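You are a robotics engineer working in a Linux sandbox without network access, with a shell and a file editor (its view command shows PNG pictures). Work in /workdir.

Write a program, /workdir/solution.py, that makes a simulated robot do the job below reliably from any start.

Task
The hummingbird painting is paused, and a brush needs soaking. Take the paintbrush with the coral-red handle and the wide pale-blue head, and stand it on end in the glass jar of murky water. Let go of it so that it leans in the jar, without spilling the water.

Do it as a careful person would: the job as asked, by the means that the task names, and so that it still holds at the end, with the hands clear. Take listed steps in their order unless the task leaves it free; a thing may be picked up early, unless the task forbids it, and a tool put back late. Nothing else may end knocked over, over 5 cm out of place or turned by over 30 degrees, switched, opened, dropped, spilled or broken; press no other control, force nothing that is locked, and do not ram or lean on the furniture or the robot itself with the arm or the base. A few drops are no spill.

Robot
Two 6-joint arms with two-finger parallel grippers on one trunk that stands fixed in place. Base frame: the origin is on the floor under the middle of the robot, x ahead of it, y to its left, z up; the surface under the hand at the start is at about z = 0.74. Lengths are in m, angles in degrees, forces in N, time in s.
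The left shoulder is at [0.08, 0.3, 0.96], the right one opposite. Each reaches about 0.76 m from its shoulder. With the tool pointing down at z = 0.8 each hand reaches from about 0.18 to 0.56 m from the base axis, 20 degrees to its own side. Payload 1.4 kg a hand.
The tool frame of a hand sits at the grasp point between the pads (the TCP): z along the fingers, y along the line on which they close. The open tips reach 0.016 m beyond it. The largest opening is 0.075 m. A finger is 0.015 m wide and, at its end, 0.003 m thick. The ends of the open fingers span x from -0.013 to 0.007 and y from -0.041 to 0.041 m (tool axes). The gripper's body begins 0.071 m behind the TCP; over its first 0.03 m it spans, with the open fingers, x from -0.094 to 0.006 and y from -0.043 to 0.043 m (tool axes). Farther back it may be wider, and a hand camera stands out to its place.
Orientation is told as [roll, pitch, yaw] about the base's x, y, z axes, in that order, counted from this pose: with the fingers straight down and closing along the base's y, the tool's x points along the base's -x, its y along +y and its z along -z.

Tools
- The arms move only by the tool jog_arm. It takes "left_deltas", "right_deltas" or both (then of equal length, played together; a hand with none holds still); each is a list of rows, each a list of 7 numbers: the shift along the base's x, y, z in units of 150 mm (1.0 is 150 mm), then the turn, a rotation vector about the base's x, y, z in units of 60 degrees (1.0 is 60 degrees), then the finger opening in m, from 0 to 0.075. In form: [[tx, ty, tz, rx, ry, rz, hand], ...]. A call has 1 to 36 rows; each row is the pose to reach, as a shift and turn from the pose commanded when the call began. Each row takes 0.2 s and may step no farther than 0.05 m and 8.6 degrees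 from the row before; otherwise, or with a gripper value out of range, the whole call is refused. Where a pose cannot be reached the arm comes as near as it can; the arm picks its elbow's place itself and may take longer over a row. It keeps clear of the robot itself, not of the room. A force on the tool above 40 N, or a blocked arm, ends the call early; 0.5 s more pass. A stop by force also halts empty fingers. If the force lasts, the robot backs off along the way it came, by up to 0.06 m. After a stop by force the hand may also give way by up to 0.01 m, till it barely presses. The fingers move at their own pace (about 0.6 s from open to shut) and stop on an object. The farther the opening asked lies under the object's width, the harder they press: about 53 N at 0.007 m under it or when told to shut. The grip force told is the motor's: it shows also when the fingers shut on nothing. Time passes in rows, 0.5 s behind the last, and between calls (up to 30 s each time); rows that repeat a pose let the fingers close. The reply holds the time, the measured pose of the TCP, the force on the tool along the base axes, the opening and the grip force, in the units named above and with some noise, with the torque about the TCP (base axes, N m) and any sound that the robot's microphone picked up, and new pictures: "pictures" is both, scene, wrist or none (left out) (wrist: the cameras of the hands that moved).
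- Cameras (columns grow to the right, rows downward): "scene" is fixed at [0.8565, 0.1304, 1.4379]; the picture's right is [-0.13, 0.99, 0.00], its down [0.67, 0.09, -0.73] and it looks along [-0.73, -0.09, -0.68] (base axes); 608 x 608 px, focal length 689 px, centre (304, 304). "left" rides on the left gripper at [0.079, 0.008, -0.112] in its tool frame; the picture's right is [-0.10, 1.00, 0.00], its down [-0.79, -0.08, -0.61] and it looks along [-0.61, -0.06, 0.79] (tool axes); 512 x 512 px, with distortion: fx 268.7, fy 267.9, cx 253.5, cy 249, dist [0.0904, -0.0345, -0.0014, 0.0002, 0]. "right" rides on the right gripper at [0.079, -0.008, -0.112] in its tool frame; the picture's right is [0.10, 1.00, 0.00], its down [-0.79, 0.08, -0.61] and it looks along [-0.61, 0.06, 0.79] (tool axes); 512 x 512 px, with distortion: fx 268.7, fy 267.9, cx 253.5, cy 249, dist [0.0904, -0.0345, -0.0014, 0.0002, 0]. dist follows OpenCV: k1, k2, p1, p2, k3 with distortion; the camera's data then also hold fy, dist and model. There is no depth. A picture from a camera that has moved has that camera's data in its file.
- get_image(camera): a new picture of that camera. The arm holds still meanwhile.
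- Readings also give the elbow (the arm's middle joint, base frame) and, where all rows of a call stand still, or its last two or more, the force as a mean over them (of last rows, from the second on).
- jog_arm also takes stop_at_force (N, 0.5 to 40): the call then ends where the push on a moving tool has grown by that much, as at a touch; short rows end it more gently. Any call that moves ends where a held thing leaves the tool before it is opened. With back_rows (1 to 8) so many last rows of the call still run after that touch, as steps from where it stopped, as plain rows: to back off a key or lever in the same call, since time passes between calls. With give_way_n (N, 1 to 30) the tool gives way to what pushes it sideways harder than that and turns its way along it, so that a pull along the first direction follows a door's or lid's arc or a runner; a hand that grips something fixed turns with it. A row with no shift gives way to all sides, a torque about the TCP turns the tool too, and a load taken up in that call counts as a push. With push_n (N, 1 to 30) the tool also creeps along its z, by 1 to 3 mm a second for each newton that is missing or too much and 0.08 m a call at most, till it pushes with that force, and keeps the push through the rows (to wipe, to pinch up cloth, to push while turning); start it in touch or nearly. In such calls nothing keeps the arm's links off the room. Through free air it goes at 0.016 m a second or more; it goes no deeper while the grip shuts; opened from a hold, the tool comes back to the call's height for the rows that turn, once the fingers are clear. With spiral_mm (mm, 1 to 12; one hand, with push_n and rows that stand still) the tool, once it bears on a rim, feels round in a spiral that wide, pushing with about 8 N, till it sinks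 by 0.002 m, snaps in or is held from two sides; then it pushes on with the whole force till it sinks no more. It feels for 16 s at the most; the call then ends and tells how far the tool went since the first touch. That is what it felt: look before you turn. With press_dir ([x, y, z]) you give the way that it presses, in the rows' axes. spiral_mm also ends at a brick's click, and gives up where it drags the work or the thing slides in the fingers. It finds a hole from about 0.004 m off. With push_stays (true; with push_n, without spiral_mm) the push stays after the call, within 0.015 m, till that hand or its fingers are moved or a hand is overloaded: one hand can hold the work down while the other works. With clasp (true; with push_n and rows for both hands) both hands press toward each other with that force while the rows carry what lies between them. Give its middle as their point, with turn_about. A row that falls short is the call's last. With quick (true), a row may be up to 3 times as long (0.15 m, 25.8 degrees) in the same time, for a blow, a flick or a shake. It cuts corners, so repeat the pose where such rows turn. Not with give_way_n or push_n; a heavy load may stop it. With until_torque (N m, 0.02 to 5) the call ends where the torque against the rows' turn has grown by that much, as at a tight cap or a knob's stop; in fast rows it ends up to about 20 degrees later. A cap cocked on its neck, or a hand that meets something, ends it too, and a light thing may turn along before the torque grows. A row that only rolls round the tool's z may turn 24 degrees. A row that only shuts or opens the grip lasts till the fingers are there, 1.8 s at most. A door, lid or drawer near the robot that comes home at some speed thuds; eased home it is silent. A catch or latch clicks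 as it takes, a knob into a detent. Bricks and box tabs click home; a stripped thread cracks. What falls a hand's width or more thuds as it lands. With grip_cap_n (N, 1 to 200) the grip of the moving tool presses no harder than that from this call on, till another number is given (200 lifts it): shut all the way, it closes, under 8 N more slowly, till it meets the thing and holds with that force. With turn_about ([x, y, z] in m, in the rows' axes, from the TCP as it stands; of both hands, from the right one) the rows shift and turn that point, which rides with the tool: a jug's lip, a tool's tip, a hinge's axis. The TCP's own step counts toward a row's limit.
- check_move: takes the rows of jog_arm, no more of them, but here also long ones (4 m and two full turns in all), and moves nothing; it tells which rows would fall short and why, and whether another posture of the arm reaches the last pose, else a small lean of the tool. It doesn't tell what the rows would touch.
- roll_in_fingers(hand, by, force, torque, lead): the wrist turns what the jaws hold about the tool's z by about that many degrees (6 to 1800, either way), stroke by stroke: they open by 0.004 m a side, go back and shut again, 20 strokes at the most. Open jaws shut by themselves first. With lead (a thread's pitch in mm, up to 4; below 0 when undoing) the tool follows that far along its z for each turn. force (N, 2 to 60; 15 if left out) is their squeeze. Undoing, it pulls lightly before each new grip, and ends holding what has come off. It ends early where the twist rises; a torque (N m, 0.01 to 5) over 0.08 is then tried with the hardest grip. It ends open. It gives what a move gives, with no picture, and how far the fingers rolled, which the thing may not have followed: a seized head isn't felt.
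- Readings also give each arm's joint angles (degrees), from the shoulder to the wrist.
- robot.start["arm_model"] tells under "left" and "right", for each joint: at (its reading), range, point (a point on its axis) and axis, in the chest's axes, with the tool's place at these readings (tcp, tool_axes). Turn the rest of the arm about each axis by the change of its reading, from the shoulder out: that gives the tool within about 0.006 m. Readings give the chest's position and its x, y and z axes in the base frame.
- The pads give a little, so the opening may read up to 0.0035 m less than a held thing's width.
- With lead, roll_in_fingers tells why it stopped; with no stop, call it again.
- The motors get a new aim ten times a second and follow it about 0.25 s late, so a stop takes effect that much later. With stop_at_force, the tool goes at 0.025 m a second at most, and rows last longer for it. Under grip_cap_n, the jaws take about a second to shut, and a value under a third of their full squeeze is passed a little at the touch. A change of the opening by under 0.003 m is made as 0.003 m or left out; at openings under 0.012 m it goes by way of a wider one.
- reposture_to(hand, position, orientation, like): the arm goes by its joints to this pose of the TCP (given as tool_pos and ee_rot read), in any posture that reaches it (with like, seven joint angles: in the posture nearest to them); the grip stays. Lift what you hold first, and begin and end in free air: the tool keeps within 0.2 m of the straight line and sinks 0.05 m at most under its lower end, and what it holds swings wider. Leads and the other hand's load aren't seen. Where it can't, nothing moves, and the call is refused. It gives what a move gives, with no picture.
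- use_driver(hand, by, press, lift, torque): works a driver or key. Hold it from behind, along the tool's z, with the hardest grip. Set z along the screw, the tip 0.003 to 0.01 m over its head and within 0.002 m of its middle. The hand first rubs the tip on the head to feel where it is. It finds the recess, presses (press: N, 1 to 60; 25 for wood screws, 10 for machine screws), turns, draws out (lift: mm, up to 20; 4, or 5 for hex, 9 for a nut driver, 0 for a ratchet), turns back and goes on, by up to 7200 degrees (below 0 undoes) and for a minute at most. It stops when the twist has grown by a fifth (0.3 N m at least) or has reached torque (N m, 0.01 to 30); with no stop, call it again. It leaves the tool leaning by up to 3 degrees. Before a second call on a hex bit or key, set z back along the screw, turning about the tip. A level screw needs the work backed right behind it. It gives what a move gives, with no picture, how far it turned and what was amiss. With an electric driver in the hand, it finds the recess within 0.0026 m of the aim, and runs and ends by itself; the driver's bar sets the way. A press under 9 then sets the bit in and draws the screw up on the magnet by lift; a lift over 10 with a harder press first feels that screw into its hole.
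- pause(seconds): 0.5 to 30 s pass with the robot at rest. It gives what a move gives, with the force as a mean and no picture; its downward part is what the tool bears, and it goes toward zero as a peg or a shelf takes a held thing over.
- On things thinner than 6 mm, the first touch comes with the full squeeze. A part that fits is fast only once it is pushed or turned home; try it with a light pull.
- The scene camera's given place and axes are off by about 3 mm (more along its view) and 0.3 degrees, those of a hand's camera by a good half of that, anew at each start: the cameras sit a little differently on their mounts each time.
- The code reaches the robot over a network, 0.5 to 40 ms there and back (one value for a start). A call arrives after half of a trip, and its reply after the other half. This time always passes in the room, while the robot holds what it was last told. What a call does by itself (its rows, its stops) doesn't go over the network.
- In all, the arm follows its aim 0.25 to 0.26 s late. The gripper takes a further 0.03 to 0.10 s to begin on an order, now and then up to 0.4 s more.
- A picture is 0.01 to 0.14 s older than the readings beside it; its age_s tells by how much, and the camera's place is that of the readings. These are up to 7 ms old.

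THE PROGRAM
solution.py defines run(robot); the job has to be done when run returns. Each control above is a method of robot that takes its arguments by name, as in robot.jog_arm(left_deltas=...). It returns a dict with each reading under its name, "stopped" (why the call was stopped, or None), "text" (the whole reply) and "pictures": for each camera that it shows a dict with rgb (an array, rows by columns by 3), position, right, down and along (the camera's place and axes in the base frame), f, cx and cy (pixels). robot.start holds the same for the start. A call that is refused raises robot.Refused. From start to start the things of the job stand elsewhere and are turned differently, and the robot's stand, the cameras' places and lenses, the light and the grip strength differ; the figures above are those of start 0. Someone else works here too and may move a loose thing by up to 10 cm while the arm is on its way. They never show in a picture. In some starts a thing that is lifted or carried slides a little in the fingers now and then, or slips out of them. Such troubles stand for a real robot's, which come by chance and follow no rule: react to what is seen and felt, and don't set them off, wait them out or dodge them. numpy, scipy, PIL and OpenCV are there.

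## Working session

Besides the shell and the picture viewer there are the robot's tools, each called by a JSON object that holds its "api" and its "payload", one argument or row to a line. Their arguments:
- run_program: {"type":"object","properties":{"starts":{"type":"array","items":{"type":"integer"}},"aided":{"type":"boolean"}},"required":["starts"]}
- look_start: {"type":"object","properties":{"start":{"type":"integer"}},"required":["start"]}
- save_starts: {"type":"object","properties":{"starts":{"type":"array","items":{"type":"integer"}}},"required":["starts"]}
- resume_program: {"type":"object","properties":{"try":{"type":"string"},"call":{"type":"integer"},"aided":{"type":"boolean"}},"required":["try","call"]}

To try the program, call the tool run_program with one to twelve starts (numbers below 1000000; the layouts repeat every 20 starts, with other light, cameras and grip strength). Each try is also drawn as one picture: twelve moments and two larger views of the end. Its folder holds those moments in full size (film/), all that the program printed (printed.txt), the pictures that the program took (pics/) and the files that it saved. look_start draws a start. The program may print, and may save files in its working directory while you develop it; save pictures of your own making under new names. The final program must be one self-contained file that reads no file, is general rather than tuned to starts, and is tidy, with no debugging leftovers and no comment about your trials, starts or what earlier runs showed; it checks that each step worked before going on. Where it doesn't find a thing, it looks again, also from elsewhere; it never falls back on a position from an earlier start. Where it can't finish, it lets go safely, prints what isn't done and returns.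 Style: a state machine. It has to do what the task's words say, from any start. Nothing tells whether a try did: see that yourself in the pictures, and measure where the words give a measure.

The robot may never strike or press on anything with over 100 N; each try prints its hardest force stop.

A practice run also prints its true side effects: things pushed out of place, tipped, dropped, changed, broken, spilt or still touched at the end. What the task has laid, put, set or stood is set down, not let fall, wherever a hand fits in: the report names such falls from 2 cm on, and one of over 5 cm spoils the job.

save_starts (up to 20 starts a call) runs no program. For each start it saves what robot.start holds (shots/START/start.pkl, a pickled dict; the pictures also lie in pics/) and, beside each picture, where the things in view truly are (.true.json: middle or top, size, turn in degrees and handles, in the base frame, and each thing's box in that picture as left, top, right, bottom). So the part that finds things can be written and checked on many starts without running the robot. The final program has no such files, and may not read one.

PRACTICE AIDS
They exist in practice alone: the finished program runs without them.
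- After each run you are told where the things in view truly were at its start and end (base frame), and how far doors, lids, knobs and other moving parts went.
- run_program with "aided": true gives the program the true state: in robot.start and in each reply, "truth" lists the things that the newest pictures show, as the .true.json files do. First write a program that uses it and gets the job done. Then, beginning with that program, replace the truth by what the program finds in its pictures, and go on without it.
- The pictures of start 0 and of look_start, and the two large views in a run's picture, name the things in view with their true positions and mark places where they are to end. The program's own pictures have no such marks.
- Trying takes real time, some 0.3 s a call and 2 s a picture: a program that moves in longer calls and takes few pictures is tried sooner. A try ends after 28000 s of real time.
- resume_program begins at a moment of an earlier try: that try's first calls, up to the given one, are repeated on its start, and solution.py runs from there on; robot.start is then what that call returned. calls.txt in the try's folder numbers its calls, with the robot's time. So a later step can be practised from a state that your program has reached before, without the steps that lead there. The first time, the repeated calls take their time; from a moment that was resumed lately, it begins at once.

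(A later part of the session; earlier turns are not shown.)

```bash
cd /workdir && cat dev/p1_see.py
```

```text
# ---------------------------------------------------------------- perception

# Edges measured in a picture: the places on a model that they belong to, their
# pixels, and the picture direction in which each one pins the model down.
Marks = namedtuple("Marks", "places pixels directions")
Sighting = namedtuple("Sighting", "view thing score marks")
PLAIN_RIM, FAINT_RIM = 0.72, 0.5  # scores


class View:
    """One picture, with its camera and, for a hand's camera, the hand's state."""

    def __init__(self, name, picture, tool=None, opening=None):
        self.name, self.tool, self.rgb = name, tool, picture["rgb"]
        self.position = np.array(picture["position"])
        self.axes = np.array([picture[key] for key in ("right", "down", "along")])
        self.focal = np.array([picture["f"], picture.get("fy", picture["f"])])
        self.centre = np.array([picture["cx"], picture["cy"]])
        self.distortion = picture.get("dist", np.zeros(5))
        smooth = cv2.GaussianBlur(self.rgb.astype(np.float32), (0, 0), 0.7)
        red, green, blue = cv2.split(np.log(smooth + 15))
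        # Log colour ratios ignore brightness; wood and grey are both near zero in coral.
        self.coral = red - green - 0.6 * (green - blue)
        self.bluish = blue - red
        self.glassy = 1.5 * (green + blue) - 2 * red
        self.open = np.ones(red.shape, np.float32)
        if tool is not None:
            self._mask_gripper(opening)

    def _mask_gripper(self, opening):
        finger = np.array([[0.002, 0, 0.017], [0.002, 0.004, 0.017], [0.008, 0, -0.06],
                           [0.008, 0.03, -0.06], [-0.06, 0, -0.06], [-0.06, 0.03, -0.06]])
        body = np.array(list(product((-0.094, 0.008), (-0.052, 0.052), (-0.062, -0.125))))
        for part in [(finger + Y * opening / 2) * (1, side, 1) for side in (1, -1)] + [body]:
            outline = self.project(self.tool.to_base(part)).astype(np.int32)
            cv2.fillConvexPoly(self.open, cv2.convexHull(outline), 0)

    def blur_at(self, point):
        """Roughly how far (m) a thing seen at point may be from there."""
        return np.linalg.norm(point - self.position) * (0.008 if self.tool is None else 0.07)

    def project(self, points):
        seen = (points - self.position) @ self.axes.T
        flat = seen[..., :2] / np.maximum(seen[..., 2:], 1e-4)
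        k1, k2, _, _, k3 = self.distortion
        r2 = np.minimum((flat ** 2).sum(axis=-1, keepdims=True), 2.0)
        return flat * (1 + r2 * (k1 + r2 * (k2 + r2 * k3))) * self.focal + self.centre

    def sample(self, channel, points):
        """The channel at a grid of points, and where these are in open view."""
        pixels = np.clip(self.project(points), -1e4, 1e4).astype(np.float32)
        values = cv2.remap(channel, pixels, None, cv2.INTER_LINEAR, borderMode=cv2.BORDER_REPLICATE)
        return values, cv2.remap(self.open, pixels, None, cv2.INTER_NEAREST) > 0


def plane_grid(origin, first, second, reach, cell):
    a, b = (np.arange(-round(r / cell), round(r / cell) + 1) * cell for r in reach)
    return origin + a[:, None, None] * first + b[None, :, None] * second


def ridges(view, channel, grid, width, full):
    """From 0 to 1, how much things narrower than width cells stand out."""
    values, visible = view.sample(channel, grid)
    disc = cv2.getStructuringElement(cv2.MORPH_ELLIPSE, (width, width))
    contrast = cv2.morphologyEx(values, cv2.MORPH_TOPHAT, disc)
    return np.clip(contrast / full, 0, 1) * visible


def mean_at_offsets(features, offsets):
    """For each cell, the mean of the features, each taken at its offset from the cell."""
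    total = np.zeros_like(features[0])
    rows, columns = total.shape
    for feature, (i, j) in zip(features, np.round(offsets).astype(int)):
        total[max(-i, 0):rows - max(i, 0), max(-j, 0):columns - max(j, 0)] += \
            feature[max(i, 0):rows + min(i, 0), max(j, 0):columns + min(j, 0)]
    return total / len(offsets)


def strongest(scores, window):
    index = np.unravel_index(np.argmax(np.where(window, scores, -np.inf)), scores.shape)
    return scores[index], index


def peak_centre(profile, coordinates):
    """The middle of the profile's highest hump."""
    humps, _ = ndimage.label(profile >= 0.5 * profile.max())
    weights = (profile - 0.49 * profile.max()) * (humps == humps[np.argmax(profile)])
    return weights @ coordinates / weights.sum()


def search_brush(view, guess, across, reach, swing):
    """Look for the brush in the plane through guess that holds across.

    Its ferrule may lie within reach (along, across) of the guess's, and it may
    be turned by up to swing degrees.
    """
    cell, origin = 0.002, guess.at(FERRULE_END)
    grid = plane_grid(origin, guess.axis, across, np.add(reach, BRUSH_LENGTH - FERRULE_END), cell)
    window = (np.abs((grid - origin) @ np.array([guess.axis, across]).T) <= reach).all(axis=-1)
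    coral = ridges(view, view.coral, grid, 9, 0.3)
    blue = np.multiply(*view.sample(view.bluish, grid)).clip(-1.5, 0.5)
    gold = 0.25 * (ridges(view, -view.bluish, grid, 11, 0.4) - blue) - 0.6 * coral
    parts = ((coral, np.linspace(FERRULE_END + 0.002, BRUSH_LENGTH - 0.004, 26)),
             (gold, np.linspace(HEAD_END + 0.004, FERRULE_END - 0.003, 8)),
             (0.25 * blue, np.linspace(0.005, HEAD_END - 0.005, 3)))
    matches = []
    for angle in np.radians(np.arange(-swing, swing + 1, 2.5)):
        way = np.array([np.cos(angle), np.sin(angle)])
        scores = sum(mean_at_offsets([feature] * len(places), np.outer(places - FERRULE_END, way) / cell)
                     for feature, places in parts)
        matches.append((*strongest(scores, window), way @ [guess.axis, across]))
    score, index, axis = max(matches, key=lambda match: match[0])
    brush = Brush(grid[index] - FERRULE_END * axis, axis)
    across = np.cross(np.cross(guess.axis, across), axis)
    marks = measure_brush(view, brush, across) if score > 0.3 else None
    return marks and Sighting(view, brush, score, marks)


def shows_head(view, brush, across):
    """Whether the colour steps from blue to gold where head and ferrule meet, and not so beside them."""
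    places, offsets = np.array([0.006, 0.01, 0.014, 0.024, 0.032, 0.04]), np.array([-0.014, 0, 0.014])
    bluish, visible = view.sample(view.bluish, brush.at(places)[:, None] + offsets[:, None] * across)
    left, step, right = bluish[:3].mean(axis=0) - bluish[3:].mean(axis=0)
    return visible[:, 1].all() and step - max(0, (left + right) / 2) > 0.55


def measure_brush(view, brush, across):
    """Mark the handle's centre line and the ends of handle and ferrule."""
    places, offsets = np.arange(-0.02, 0.215, 0.001), np.arange(-0.011, 0.0111, 0.0005)
    grid = brush.at(places)[:, None] + offsets[:, None] * across
    coral, visible = view.sample(view.coral, grid)
    flanks = np.maximum(coral[:, :4].mean(axis=1), coral[:, -4:].mean(axis=1))
    contrast, visible = coral - flanks[:, None], visible[:, 18:-18].all(axis=1)
    centres = []
    for start in np.arange(FERRULE_END + 0.004, BRUSH_LENGTH - 0.01, 0.008):
        rows = (places >= start) & (places < start + 0.008)
        if visible[rows].all() and contrast[rows].mean(axis=0).max() > 0.15:
            centres.append((start + 0.004, peak_centre(contrast[rows].mean(axis=0), offsets)))
    if len(centres) < 4:
        return None
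    line = np.polyfit(*np.transpose(centres), 1)
    core = np.abs(offsets - np.polyval(line, places)[:, None]) <= 0.001
    if not core.any(axis=1).all():
        return None

    def along_core(values):
        return (values * core).sum(axis=1) / core.sum(axis=1)

    def pixel(place, offset):
        return view.project(brush.at(place) + offset * across)

    tangent = unit(pixel(0.12, np.polyval(line, 0.12)) - pixel(0.07, np.polyval(line, 0.07)))
    marks = [(place, pixel(place, offset), tangent[::-1] * (1, -1)) for place, offset in centres]
    ends = [(FERRULE_END, along_core(coral), 0.2, 0.012), (BRUSH_LENGTH, -along_core(contrast), 0.12, 0.02)]
    if shows_head(view, brush, across):
        ends.append((HEAD_END, -along_core(view.sample(view.bluish, grid)[0]), 0.3, 0.012))
    for place, profile, least, slack in ends:
        rise = 7.5 * ndimage.gaussian_filter1d(profile, 3, order=1)
        rise *= np.abs(places - place) < slack
        if rise.max() > least and ndimage.binary_erosion(visible, iterations=4)[np.argmax(rise)]:
            found = peak_centre(rise, places)
            marks.append((place, pixel(found, np.polyval(line, found)), tangent))
    return Marks(*map(np.array, zip(*marks)))


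def search_jar(view, guess, reach):
    """Look for the jar's rim within reach (x, y) of guess, at the rim's height.

    The threads below the rim blur one of its edges, so the edge that faces away
    from the camera is used: the inner one in front, the outer one behind.
    """
    cell, origin = 0.0015, level(guess) + RIM_Z * UP
    grid = plane_grid(origin, X, Y, np.add(reach, 0.05), cell)
    glassy, visible = view.sample(view.glassy, grid)
    visible = ndimage.binary_erosion(visible, iterations=2)
    slopes = np.stack([ndimage.gaussian_filter(glassy, 1, order) for order in ((1, 0), (0, 1))], -1)
    away = unit(level(grid - view.position))[..., :2].astype(np.float32)
    azimuths = np.linspace(0, 2 * np.pi, 48, endpoint=False)
    spokes = heading(azimuths)
    edges = [np.clip(-(slopes @ spoke) * np.sign(away @ spoke) / 0.12, -0.3, 1) * visible
             for spoke in spokes[:, :2].astype(np.float32)]
    window = (np.abs(grid - origin)[..., :2] <= reach).all(axis=-1)
    # A hand's camera is not quite where it is read to be, which scales and squashes the ring.
    factors = (1.0,) if view.tool is None else (0.88, 0.94, 1.0, 1.06, 1.12)
    sight, matches = unit(level(origin - view.position)), []
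    for size, stretch in product(factors, factors):
        ring = size * RIM_RADIUS * (spokes + (stretch - 1) * np.outer(spokes @ sight, sight))
        matches.append((*strongest(mean_at_offsets(edges, ring[:, :2] / cell), window), ring))
    score, index, ring = max(matches, key=lambda match: match[0])
    sight = unit(level(grid[index] - view.position))
    centre = grid[index] - RIM_WIDTH / 2 * sight
    marks = measure_rim(view, centre, ring, azimuths, np.sign(spokes @ sight))
    return marks and Sighting(view, centre, score, marks)


def measure_rim(view, centre, ring, azimuths, sides):
    offsets = np.arange(-0.007, 0.0071, 0.0004)
    outwards = unit(ring) * sides[:, None]
    spots = centre + ring[:, None] + (offsets[:, None] + RIM_WIDTH / 2) * outwards[:, None]
    glassy, visible = view.sample(view.glassy, spots)
    falls = -ndimage.gaussian_filter1d(glassy, 1.5, order=1) * np.exp(-(offsets / 0.004) ** 2)
    outline = view.project(centre + ring)
    normals = unit(np.roll(outline, 1, axis=0) - np.roll(outline, -1, axis=0))[:, ::-1] * (1, -1)
    pixels = view.project(centre + ring + outwards * np.array(
        [[peak_centre(fall, offsets) if fall.max() > 0 else 0] for fall in falls]))
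    good = visible.all(axis=1) & (falls.max(axis=1) > 0.015)
    return Marks(azimuths[good], pixels[good], normals[good]) if good.sum() >= 20 else None


def misfit(sighting, points, hand_error=np.zeros(6)):
    """Pixel distances between marks and model points.

    hand_error holds the shift and turn by which the camera's hand is truly off.
    """
    view, marks = sighting.view, sighting.marks
    if view.tool is not None:
        pivot = view.tool.position
        points = pivot + (points - pivot - hand_error[:3]) @ turn(hand_error[3:])
    return ((view.project(points) - marks.pixels) * marks.directions).sum(axis=1)


def solve(residuals, spreads):
    """Robustly fit parameters that are expected to lie within spreads of zero."""
    def cost(scaled):
        errors = residuals(scaled * spreads)
        return np.r_[errors / (1 + (errors / 1.5) ** 2) ** 0.25, scaled]

    return least_squares(cost, np.zeros(len(spreads)), max_nfev=40).x * spreads


def fit_lying_brush(sighting):
    """The brush on the table, in the frame that the sighting's camera is read in."""
    seen, middle = sighting.thing, BRUSH_LENGTH / 2

    def model(p):
        axis = unit(seen.axis + p[3] * np.cross(UP, seen.axis) + p[4] * UP)
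        return Brush(seen.at(middle) + p[:3] - middle * axis, axis)

    height, slope = (0.001, 0.005) if sighting.view.tool is None else (0.007, 0.07)
    return model(solve(lambda p: misfit(sighting, model(p).at(sighting.marks.places)),
                       np.array([0.03, 0.03, height, 0.2, slope])))


def rim_points(jar, sighting):
    return jar + RIM_RADIUS * heading(sighting.marks.places)


def fit_jar(sighting):
    """The centre of the jar's rim."""
    def residuals(p):
        return misfit(sighting, rim_points(sighting.thing + (p[0], p[1], 0), sighting), p[2:])

    p = solve(residuals, np.r_[0.05, 0.05, HAND_ERROR])
    return sighting.thing + (p[0], p[1], 0)


def find_lying_brush(view):
    """The brush anywhere on the table, or None. Its head must show, to tell the two ends apart."""
    anywhere = Brush(WORK_CENTRE + LYING_Z * UP - FERRULE_END * X, X)
    sighting = search_brush(view, anywhere, Y, WORK_REACH, 180)
    if sighting and sighting.score > 1.1 and HEAD_END in sighting.marks.places:
        return fit_lying_brush(sighting)
    return None


def track_lying_brush(view, near):
    """The brush close to where it is expected on the table, or None."""
    sighting = search_brush(view, near, unit(np.cross(UP, near.axis)), (0.05, 0.05), 25)
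    return fit_lying_brush(sighting) if sighting and sighting.score > 0.6 else None


def find_jar(view):
    sighting = search_jar(view, WORK_CENTRE, WORK_REACH)
    return fit_jar(sighting) if sighting and sighting.score > PLAIN_RIM else None


def sharpest(estimates):
    """Of (view, thing) pairs, the thing from the camera that places things best, or None."""
    return min(estimates, key=lambda pair: pair[0].blur_at(WORK_CENTRE + TABLE_Z * UP), default=(0, None))[1]


def sight_brush(view, guess, slack, swing, least):
    """The upright brush near guess, unless the camera sees it nearly end-on."""
    across = np.cross(guess.axis, unit(guess.at(BRUSH_LENGTH / 2) - view.position))
    if np.linalg.norm(across) < 0.45:
        return None
    sighting = search_brush(view, guess, unit(across), (slack, slack), swing)
    if not sighting or sighting.score < least:
        return None
    dry = guess.at(sighting.marks.places)[:, 2] > WATER_Z + 0.018
    return sighting._replace(marks=Marks(*(column[dry] for column in sighting.marks)))


def find_moved_jar(views, jar):
    """The jar's new place, if the first view that shows it plainly has it well away from jar."""
    for view in views:
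        rim = search_jar(view, jar, (0.14, 0.14))
        if rim and rim.score > PLAIN_RIM:
            seen = fit_jar(rim)
            return seen if np.linalg.norm(seen - jar) > 0.015 + 1.2 * view.blur_at(jar) else None
    return None


def sight_rims(views, jar):
    """The jar's rim in each view that shows it, if only faintly, where it is expected."""
    rims = [search_jar(view, jar, [0.012 + 2 * view.blur_at(jar)] * 2) for view in views]
    return [rim for rim in rims if rim and rim.score > FAINT_RIM]


def fit_scene(brush, jar, handles, rims, grip=None):
    """Fit brush and jar to all cameras at once, along with each hand's true pose.

    grip gives further misfits for a brush and the hands' errors. Returns the
    brush, the jar and the hands' errors.
    """
    def unpack(p):
        axis = turn(p[3:6]) @ brush.axis
        return (Brush(brush.at(GRIP_PLACE) + p[:3] - GRIP_PLACE * axis, axis), jar + (p[6], p[7], 0),
                {"left": p[8:14], "right": p[14:20], "scene": np.zeros(6)})

    def residuals(p):
        new_brush, new_jar, errors = unpack(p)
        parts = [misfit(s, new_brush.at(s.marks.places), errors[s.view.name]) for s in handles]
        parts += [0.5 * misfit(s, rim_points(new_jar, s), errors[s.view.name]) for s in rims]
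        return np.concatenate(parts + ([grip(new_brush, errors)] if grip else []))

    return unpack(solve(residuals, np.r_[[0.05] * 3, [0.5] * 3, 0.05, 0.05, HAND_ERROR, HAND_ERROR]))


def fit_held_brush(handles, rims, hand, pose, held):
    """The held brush, the jar, and the brush in the frame of the hand that holds it."""
    def in_hand(brush, errors):
        return brush.seen_from(pose.corrected(errors[hand]))

    brush, jar, errors = fit_scene(held.carried_by(pose), rims[0].thing, handles, rims,
                                   lambda brush, errors: grip_misfit(in_hand(brush, errors), held))
    return brush, jar, in_hand(brush, errors)


def grip_misfit(brush, held):
    """How far a brush in the tool frame is from lying between the pads as it did."""
    place = brush.place_of(PINCH)
    return np.r_[(brush.at(place) - PINCH) / (0.003, 0.002, 0.003),
                 (brush.axis - held.axis) / (0.08, 0.05, 0.08),
                 (place - held.place_of(PINCH)) / 0.01]


def stands_in_jar(views, jar):
    """Whether at least two cameras show the brush leaning in the jar, its head in the water."""
    rims = sight_rims(views, jar)
    brush = Brush(level(jar) + JAR_FLOOR_Z * UP, UP)
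    for swing in (50, 15):
        handles = [handle for rim in rims if (handle := sight_brush(
            rim.view, Brush(brush.tip + rim.thing - jar, brush.axis), 0.03, swing, 0.55))]
        if len(handles) < 2:
            return False
        brush, jar, _ = fit_scene(brush, jar, handles, rims)
    at_rim = brush.at((RIM_Z - brush.tip[2]) / brush.axis[2])
    return (angle_between(brush.axis, UP) < 48 and abs(brush.tip[2] - JAR_FLOOR_Z) < 0.025
            and np.linalg.norm(at_rim - jar) < JAR_RADIUS + 0.005)


def possible_things(view):
    """Where the picture shows more than the wooden floor and dark metal."""
    hue, saturation, value = cv2.split(cv2.cvtColor(
        cv2.GaussianBlur(view.rgb, (0, 0), 1).astype(np.float32), cv2.COLOR_RGB2HSV))
    wood = (hue > 8) & (hue < 42) & (saturation > 0.33)
    dark = value < 0.65 * np.median(value[wood]) if wood.any() else wood
    return ndimage.binary_opening(~(wood | dark), np.ones((5, 5)))
```

```bash
cd /workdir && cat dev/p2_arm.py dev/p3_plan.py
```

```text
# ---------------------------------------------------------------------- arms

def other(hand):
    return HANDS[1 - HANDS.index(hand)]


class Trouble(Exception):
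    """A motion was stopped or could not be made."""


class Arm:
    """Closed-form kinematics and a ball model of one arm.

    Joint vectors are (azimuth, shoulder, elbow, wrist pitch, wrist swing, roll)
    in radians. All methods take arrays of poses or joint vectors as well.
    """

    SHOULDER_OUT, UPPER_ARM, FOREARM, WRIST_LINK = 0.02, 0.264, 0.2523, 0.074
    ELBOW_BEND = np.radians(13.77)
    WRIST_TO_TCP = np.array([0.044, 0.0, 0.1663])
    LIMITS = np.radians([148, 88, 175, 88, 88, 118])
    # x, y, z and radius in the tool frame, with the fingers about 0.03 m apart.
    HAND_BALLS = np.array(
        [[x, side * y, z, radius] for side in (1, -1) for x, y, z, radius in (
            (-0.004, 0.016, 0.000, 0.010), (-0.010, 0.020, -0.025, 0.016),
            (-0.018, 0.024, -0.052, 0.020), (-0.015, 0.024, -0.082, 0.023),
            (-0.045, 0.024, -0.082, 0.023), (-0.074, 0.024, -0.085, 0.023))]
        + [[-0.044, 0, -0.13, 0.04], [0.03, 0, -0.135, 0.015], [0.079, 0, -0.112, 0.018]])
    CAMERA_BALL = [len(HAND_BALLS) - 1]
    RADII = np.r_[HAND_BALLS[:, 3], 0.042, 0.036, 0.045, 0.04, 0.04, 0.04, 0.05]

    def __init__(self, name, start):
        points = np.add(start["arm_model"][name]["point"], start["chest position"])
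        self.name, self.side = name, np.sign(points[0, 1])
        self.base = level(points[0]) + points[1, 2] * UP

    def joints(self, pose):
        """The joint vector for a pose, and its margin to the limits in degrees (or 4 mm of reach)."""
        wrist = pose.position + pose.axes @ -self.WRIST_TO_TCP - self.base
        azimuth = np.arctan2(wrist[..., 1], wrist[..., 0])
        out, y, z = heading(azimuth), pose.axes[..., 1], pose.axes[..., 2]
        swing = np.arcsin(np.clip(np.cross(out, z)[..., 2], -1, 1))
        dip = np.arctan2((z * out).sum(-1), z[..., 2]) % (2 * np.pi)
        unrolled = self._unrolled(out, dip, swing)
        roll = np.arctan2(-(y * unrolled[..., 0]).sum(-1), (y * unrolled[..., 1]).sum(-1))
        far = (wrist * out).sum(-1) - self.SHOULDER_OUT - self.WRIST_LINK * np.sin(dip)
        high = wrist[..., 2] - self.WRIST_LINK * np.cos(dip)
        span, a, b = np.hypot(far, high), self.UPPER_ARM, self.FOREARM
        bend = np.arccos(np.clip((span ** 2 - a ** 2 - b ** 2) / (2 * a * b), -1, 1))
        shoulder = np.arctan2(far, high) - np.arctan2(b * np.sin(bend), a + b * np.cos(bend))
        elbow = bend + self.ELBOW_BEND
        joints = np.stack([azimuth, shoulder, elbow, dip - shoulder - elbow, swing, roll], axis=-1)
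        margin = np.degrees(self.LIMITS - np.abs(joints)).min(axis=-1)
        return joints, np.minimum(margin, 250 * (a + b - span))

    def pose(self, joints):
        return self._chain(joints)[0]

    def balls(self, joints):
        """Centres of the balls that cover hand, wrist and forearm."""
        pose, elbow, pitch, wrist, out, dip = self._chain(joints)
        hand = pose.position[..., None, :] + self.HAND_BALLS[:, :3] @ np.swapaxes(pose.axes, -1, -2)
        motor = wrist + 0.06 * self._link(out, dip - np.pi / 2)
        arm = [wrist, motor] + [pitch + share * (elbow - pitch) for share in np.linspace(0, 1, 5)]
        return np.concatenate([hand, np.stack(arm, axis=-2)], axis=-2)

    def _chain(self, joints):
        azimuth, shoulder, bend, tilt, swing, roll = np.moveaxis(joints, -1, 0)
        out, dip = heading(azimuth), shoulder + bend + tilt
        elbow = self.base + self.SHOULDER_OUT * out + self.UPPER_ARM * self._link(out, shoulder)
        pitch = elbow + self.FOREARM * self._link(out, shoulder + bend - self.ELBOW_BEND)
        wrist = pitch + self.WRIST_LINK * self._link(out, dip)
        rolled = np.stack([heading(roll), heading(roll + np.pi / 2), 0 * out + UP], axis=-1)
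        axes = self._unrolled(out, dip, swing) @ rolled
        return Pose(wrist + axes @ self.WRIST_TO_TCP, axes), elbow, pitch, wrist, out, dip

    @staticmethod
    def _link(out, from_upright):
        return np.sin(from_upright)[..., None] * out + np.cos(from_upright)[..., None] * UP

    def _unrolled(self, out, dip, swing):
        link, normal = self._link(out, dip), np.cross(UP, out)
        cos, sin = np.cos(swing)[..., None], np.sin(swing)[..., None]
        y, z = cos * normal - sin * link, cos * link + sin * normal
        return np.stack([np.cross(y, z), y, z], axis=-1)


class Rig:
    """The robot's controls and its newest readings."""

    def __init__(self, robot):
        self.robot, self.reading = robot, robot.start
        self.arms = {hand: Arm(hand, robot.start) for hand in HANDS}
        self.openings = {hand: self.width(hand) for hand in HANDS}

    def pose(self, hand):
        angles = Rotation.from_euler("xyz", self.reading[f"{hand}_ee_rot"], degrees=True)
        return Pose(np.array(self.reading[f"{hand}_tool_pos"]), angles.as_matrix() * (-1, 1, -1))

    def width(self, hand):
        return self.reading[f"{hand}_gripper_width"]

    def holds_handle(self, hand):
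        return 0.001 < self.width(hand) < 0.009

    def balls(self, hand):
        arm = self.arms[hand]
        return arm.balls(arm.joints(self.pose(hand))[0])

    def look(self, camera):
        picture = self.robot.get_image(camera=camera)["pictures"][camera]
        if camera == "scene":
            return View(camera, picture)
        return View(camera, picture, self.pose(camera), self.width(camera))

    def follow(self, hand, path, step=0.03):
        """Go through the poses of path, in rows no longer than step."""
        if self.arms[hand].joints(path[-1])[1] < 1:
            raise Trouble(f"a pose was out of the {hand} arm's reach")
        poses = [self.pose(hand)]
        for goal in path:
            start = poses[-1]
            shift, spin = goal.position - start.position, turn_between(start.axes, goal.axes)
            count = int(max(np.linalg.norm(shift) / step, np.degrees(np.linalg.norm(spin)) / 7.5)) + 1
            poses += [Pose(start.position + share * shift, turn(share * spin) @ start.axes)
                      for share in np.arange(1, count + 1) / count]
        for first in range(0, len(poses) - 1, 22):
            origin = poses[first]
            self._jog(hand, [(pose.position - origin.position, turn_between(origin.axes, pose.axes))
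                             for pose in poses[first + 1:first + 23]])
        if np.linalg.norm(self.pose(hand).position - path[-1].position) > 0.035:
            raise Trouble(f"the {hand} hand fell short of its goal")

    def shift(self, hand, shift):
        self.follow(hand, [self.pose(hand).shifted(shift)], step=0.015)

    def settle(self, hand, goal):
        """Go to goal slowly, then make up for what the joints' friction has left undone."""
        for _ in range(3):
            self.follow(hand, [goal], step=0.01)
            if np.linalg.norm(self.pose(hand).position - goal.position) < 0.003:
                break

    def touch_down(self, hand):
        """Sink in small steps until the table stops the fingertips, then take the pressure off."""
        step, heights = 0.002, [self.pose(hand).position[2]]
        while heights[-1] > TABLE_Z - 0.005 and step * len(heights) < heights[0] - heights[-1] + 0.02:
            self.shift(hand, -step * UP)
            heights.append(self.pose(hand).position[2])
            if len(heights) > 3 and heights[-3] - heights[-1] < 0.7 * step and heights[-1] < TABLE_Z + 0.032:
                self.shift(hand, 1.5 * step * UP)
                return
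        raise Trouble("the table was not felt where it should be")

    def grip(self, hand, opening):
        self.openings[hand] = opening
        self._jog(hand, [(np.zeros(3), np.zeros(3))])

    def _jog(self, hand, steps):
        rows = [[*(shift / 0.15).tolist(), *(np.degrees(spin) / 60).tolist(), self.openings[hand]]
                for shift, spin in steps]
        try:
            self.reading = self.robot.jog_arm(**{f"{hand}_deltas": rows})
        except self.robot.Refused as refusal:
            raise Trouble(f"a move was refused: {refusal}") from refusal
        if self.reading["stopped"]:
            raise Trouble(f"a move was stopped: {self.reading['stopped']}")


# ------------------------------------------------------------------ planning

# tilt leans the fingers towards the brush's head; side is +1 if the head lies
# on the camera's side of the hand and -1 if it lies on the other.
Grasp = namedtuple("Grasp", "hand place tilt side")
# spot is where to lay the brush down for a second grasp, or None to go straight to the jar.
Plan = namedtuple("Plan", "room brush grasp spot")


def holding_pose(held, brush, facing=-UP):
    """The tool pose that puts held (in the tool frame) at brush, the fingers pointing most nearly along facing."""
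    def frame(axis, towards):
        across = unit(towards - (towards * axis).sum(-1, keepdims=True) * axis)
        return np.stack([axis, across, np.cross(axis, across)], axis=-1)

    axes = frame(brush.axis, facing) @ frame(held.axis, UP).T
    return Pose(brush.tip - axes @ held.tip, axes)


def in_fingers(grasp):
    """The brush in the tool frame."""
    axis = -grasp.side * np.cos(np.radians(grasp.tilt)) * X - np.sin(np.radians(grasp.tilt)) * UP
    return Brush(PINCH - grasp.place * axis, axis)


def sagged(held):
    axis = np.cos(np.radians(SAG)) * held.axis - np.sin(np.radians(SAG)) * UP
    return Brush(PINCH - held.place_of(PINCH) * axis, axis)


def grasp_pose(grasp, brush):
    return holding_pose(in_fingers(grasp), brush)


def flattened(brush):
    axis = unit(level(brush.axis))
    return Brush(brush.at(GRIP_PLACE) - GRIP_PLACE * axis, axis)


def aimed_pose(position, azimuth, tilt):
    """The tool pose whose fingers swing up from straight down by tilt, towards azimuth (degrees)."""
    return Pose(np.array(position),
                Rotation.from_euler("yz", (180 - tilt, azimuth), degrees=True).as_matrix())


def brush_in_jar(arm, jar, stage):
    """The brush at a stage of WAY_IN, and the way it leans: away from the arm."""
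    offset, height, lean = WAY_IN[stage]
    away = unit(level(jar - arm.base))
    axis = np.cos(np.radians(lean)) * UP + np.sin(np.radians(lean)) * away
    return Brush(level(jar) + offset * away + height * UP, axis), away


class Clutter:
    """The space over the table that no picture has shown to be empty."""

    CELL, CORNER, SHAPE = 0.015, np.array([0.11, -0.6, TABLE_Z + 0.015]), (48, 81, 14)
    LAYERS = 8  # the things on the table are no taller than this many cells

    def __init__(self):
        self.cells = self.CORNER + self.CELL * np.moveaxis(np.indices(self.SHAPE), 0, -1)
        self.empty = np.zeros(self.SHAPE, bool)
        self.empty[:, :, self.LAYERS:] = True
        self.empty[self.cells[..., 0] < SHELF[1, 0] + 0.04] = True

    def carve(self, view, robot_balls):
        hidden = possible_things(view).astype(np.uint8)
        for centre, radius in robot_balls:
            depth = (centre - view.position) @ view.axes[2]
            if depth > radius:
                cv2.circle(hidden, view.project(centre).astype(int), int(radius / depth * view.focal[0]), 1, -1)
        error = view.focal[0] * (0.016 if view.tool is None else 0.09)
        gap = cv2.distanceTransform(1 - hidden, cv2.DIST_L2, 3)
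        gaps, visible = view.sample(gap, self.cells.reshape(self.SHAPE[0], -1, 3))
        self.empty |= ((gaps > error) & visible).reshape(self.SHAPE)

    def distance_field(self, jar):
        """Distance to the nearest cell that may hold a standing thing other than the jar."""
        filled = ~self.empty
        if jar is not None:
            filled &= np.linalg.norm(level(self.cells - jar), axis=-1) > 0.075
        # A thing stands on the table: most cells under it must be in doubt too, and then all of them count.
        filled &= np.cumsum(filled, axis=2) >= 0.5 * np.arange(1, self.SHAPE[2] + 1)
        filled = np.maximum.accumulate(filled[..., ::-1], axis=2)[..., ::-1]
        return ndimage.distance_transform_edt(~filled, sampling=self.CELL)


class Planner:
    """Chooses grasps and paths by their room: the spare distance (m) to obstacles and joint limits."""

    ENOUGH, TOO_TIGHT = 0.02, -0.015

    def __init__(self, rig, jar, clutter):
        self.rig, self.jar, self.field = rig, jar, clutter.distance_field(jar)

    def gaps(self, centres, radii):
        """Spare distance from balls to the jar, the robot's shelf and the clutter."""
        index = np.moveaxis((centres - Clutter.CORNER) / Clutter.CELL, -1, 0)
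        gaps = [ndimage.map_coordinates(self.field, index, order=1, mode="nearest"),
                np.linalg.norm(centres - np.clip(centres, *SHELF), axis=-1) - 0.015]
        if self.jar is not None:
            beside = np.linalg.norm(level(centres - self.jar), axis=-1) - JAR_RADIUS
            gaps.append(np.hypot(np.maximum(beside, 0), np.maximum(centres[..., 2] - RIM_Z, 0)) - 0.015)
        return (np.min(gaps, axis=0) - radii).min(axis=-1)

    def room(self, hand, pose, obstacles=True):
        arm = self.rig.arms[hand]
        joints, margin = arm.joints(pose)
        room = np.minimum(0.002 * (margin - 6), self.ENOUGH)
        room = np.where(margin < 2, room - 0.1, room)
        return np.minimum(room, self.gaps(arm.balls(joints), arm.RADII)) if obstacles else room

    def room_to_pick(self, grasp, brush):
        pose = grasp_pose(grasp, brush)
        return np.min([self.room(grasp.hand, pose.shifted(share * LOOK_HEIGHT * UP))
                       for share in (0, 0.5, 1)], axis=0)

    def room_to_insert(self, grasp):
        arm, rooms = self.rig.arms[grasp.hand], []
        for held in (in_fingers(grasp), sagged(in_fingers(grasp))):
            poses = [holding_pose(held, *brush_in_jar(arm, self.jar, stage)) for stage in range(len(WAY_IN))]
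            camera = arm.balls(arm.joints(poses[-1])[0])[arm.CAMERA_BALL]
            rooms += [self.room(grasp.hand, pose, obstacles=pose is poses[0]) for pose in poses]
            rooms.append(self.gaps(camera, arm.RADII[arm.CAMERA_BALL]))
        return min(rooms)

    def plan(self, brush, failures):
        """The best plan for the lying brush. A grasp is trusted less for each of its failures."""
        def room_to_pick(grasp):
            return self.room_to_pick(grasp, brush) - 0.012 * failures[grasp]

        direct = [Plan(min(room, room_to_pick(grasp)), brush, grasp, None)
                  for grasp, room in self.final_grasps.items()]
        best = max(direct, key=lambda plan: (plan.room >= 0, plan.room - 0.0005 * plan.grasp.tilt))
        if best.room >= 0:
            return best
        options = [(best.room - 0.015, best)]
        for choice in product(HANDS, (0.06, 0.085, 0.1, GRIP_PLACE, 0.14, 0.16), (0, 12, -12, 25, -25), (1, -1)):
            grasp = Grasp(*choice)
            if (to_pick := room_to_pick(grasp)) > best.room:
                awkwardness = 0.0003 * abs(grasp.tilt) + 0.15 * abs(grasp.place - BALANCE_PLACE)
                merit, plan = self.plan_to_lay_down(grasp, brush, to_pick)
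                options.append((merit - awkwardness, plan))
        return max(options, key=lambda option: option[0])[1]

    def plan_to_lay_down(self, grasp, brush, to_pick=ENOUGH):
        """The merit and plan of the best way to move the brush, with this grasp, to where a final one reaches it."""
        spots, room = self.spots
        to_lay = np.minimum(room, self.room_to_pick(grasp, spots))
        effort = (0.03 * np.linalg.norm(spots.at(0.09) - brush.at(0.09), axis=-1)
                  - 0.002 * spots.axis @ brush.axis)
        merit = np.minimum(to_pick, to_lay) + 0.3 * (to_pick + to_lay) - effort
        i = np.argmax(merit)
        return merit[i], Plan(min(to_pick, to_lay[i]), brush, grasp, Brush(spots.tip[i], spots.axis[i]))

    @cached_property
    def final_grasps(self):
        """The grasps that can stand the brush in the jar, and their room there.

        As no plan changes how tight it is at the jar, the best of them counts as roomy if it will do at all.
        """
        grasps = [Grasp(hand, GRIP_PLACE, tilt, 1) for tilt in (0, 8) for hand in HANDS]
        rooms = np.array([self.room_to_insert(grasp) for grasp in grasps])
        return dict(zip(grasps, rooms + (self.ENOUGH - rooms.max() if rooms.max() > self.TOO_TIGHT else 0)))

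    @cached_property
    def spots(self):
        """The roomiest ways to lay the brush down, well inside the table's front edge, and their room."""
        x, y, azimuth = np.reshape(np.meshgrid(np.arange(0.36, 0.49, 0.03), np.arange(-0.15, 0.16, 0.03),
                                               np.radians(np.arange(0, 360, 15))), (3, -1))
        axis = heading(azimuth)
        spots = Brush(np.stack([x, y, 0 * x + LYING_Z], axis=-1) - BRUSH_LENGTH / 2 * axis, axis)
        points = np.swapaxes(spots.at(np.linspace(0, BRUSH_LENGTH, 9)), 0, 1)
        to_go_on = np.max([np.minimum(self.room_to_pick(grasp, spots), to_insert)
                           for grasp, to_insert in self.final_grasps.items()], axis=0)
        room = np.min([self.gaps(points, 0.02), points[..., 0].min(axis=1) - 0.28, to_go_on - 0.008], axis=0)
        best = np.argsort(-room)[:400]
        return Brush(spots.tip[best], spots.axis[best]), room[best]

    def route(self, hand, goal, held=None):
        """A path to goal: up, across by the joints, and down, rising no more than is needed."""
        arm, start, best = self.rig.arms[hand], self.rig.pose(hand), (-np.inf, None)
        for lifts in sorted(product((0, 0.03, 0.06, 0.1, 0.14, 0.18), repeat=2), key=sum):
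            (first, last), margins = zip(*(arm.joints(pose.shifted(lift * UP))
                                           for pose, lift in zip((start, goal), lifts)))
            if any(lift > 0 and margin < 3 for lift, margin in zip(lifts, margins)):
                continue
            joints = np.linspace(first, last, 3 + int(np.abs(last - first).sum() / 0.13))
            poses = [Pose(*pose) for pose in zip(*arm.pose(joints))]
            centres, radii = arm.balls(joints), arm.RADII
            if held:
                load = np.vstack([brush.at(np.linspace(0, BRUSH_LENGTH, 9)) for brush in (held, sagged(held))])
                centres = np.concatenate([centres, [pose.to_base(load) for pose in poses]], axis=1)
                radii = np.r_[radii, [0.008] * len(load)]
            room = min(self.gaps(centres, radii).min(), self.gap_to_other_arm(hand, centres, radii),
                       (centres[..., 2] - radii).min() - TABLE_Z - 0.015)
            if room > best[0] + 0.002:
                best = room, poses + [goal]
            if room > 0.01:
                break
        return best[1]

    def gap_to_other_arm(self, hand, centres, radii):
        others = self.rig.balls(other(hand))
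        distances = np.linalg.norm(centres[..., None, :] - others, axis=-1)
        return (distances - radii[:, None] - Arm.RADII).min() - 0.025

    def watch_pose(self, holder, angle):
        """Where the free hand's camera sees brush and jar, about angle degrees round from the holder."""
        hand, options = other(holder), []
        arm, away = self.rig.arms[hand], unit(level(self.jar - self.rig.arms[holder].base))
        for apart, distance in product(range(45, 100, 5), (0.18, 0.21)):
            azimuth = np.arctan2(away[1], away[0]) - arm.side * np.radians(apart)
            position = self.jar + 0.03 * away + distance * (1.17 * UP - heading(azimuth))
            pose = aimed_pose(position, np.degrees(azimuth), 44)
            room = min(self.room(hand, pose),
                       self.gap_to_other_arm(hand, arm.balls(arm.joints(pose)[0]), arm.RADII))
            options.append((min(room, 0.005) - 1e-4 * abs(apart - angle) - 0.05 * distance, pose))
        return max(options, key=lambda option: option[0])[1]
```

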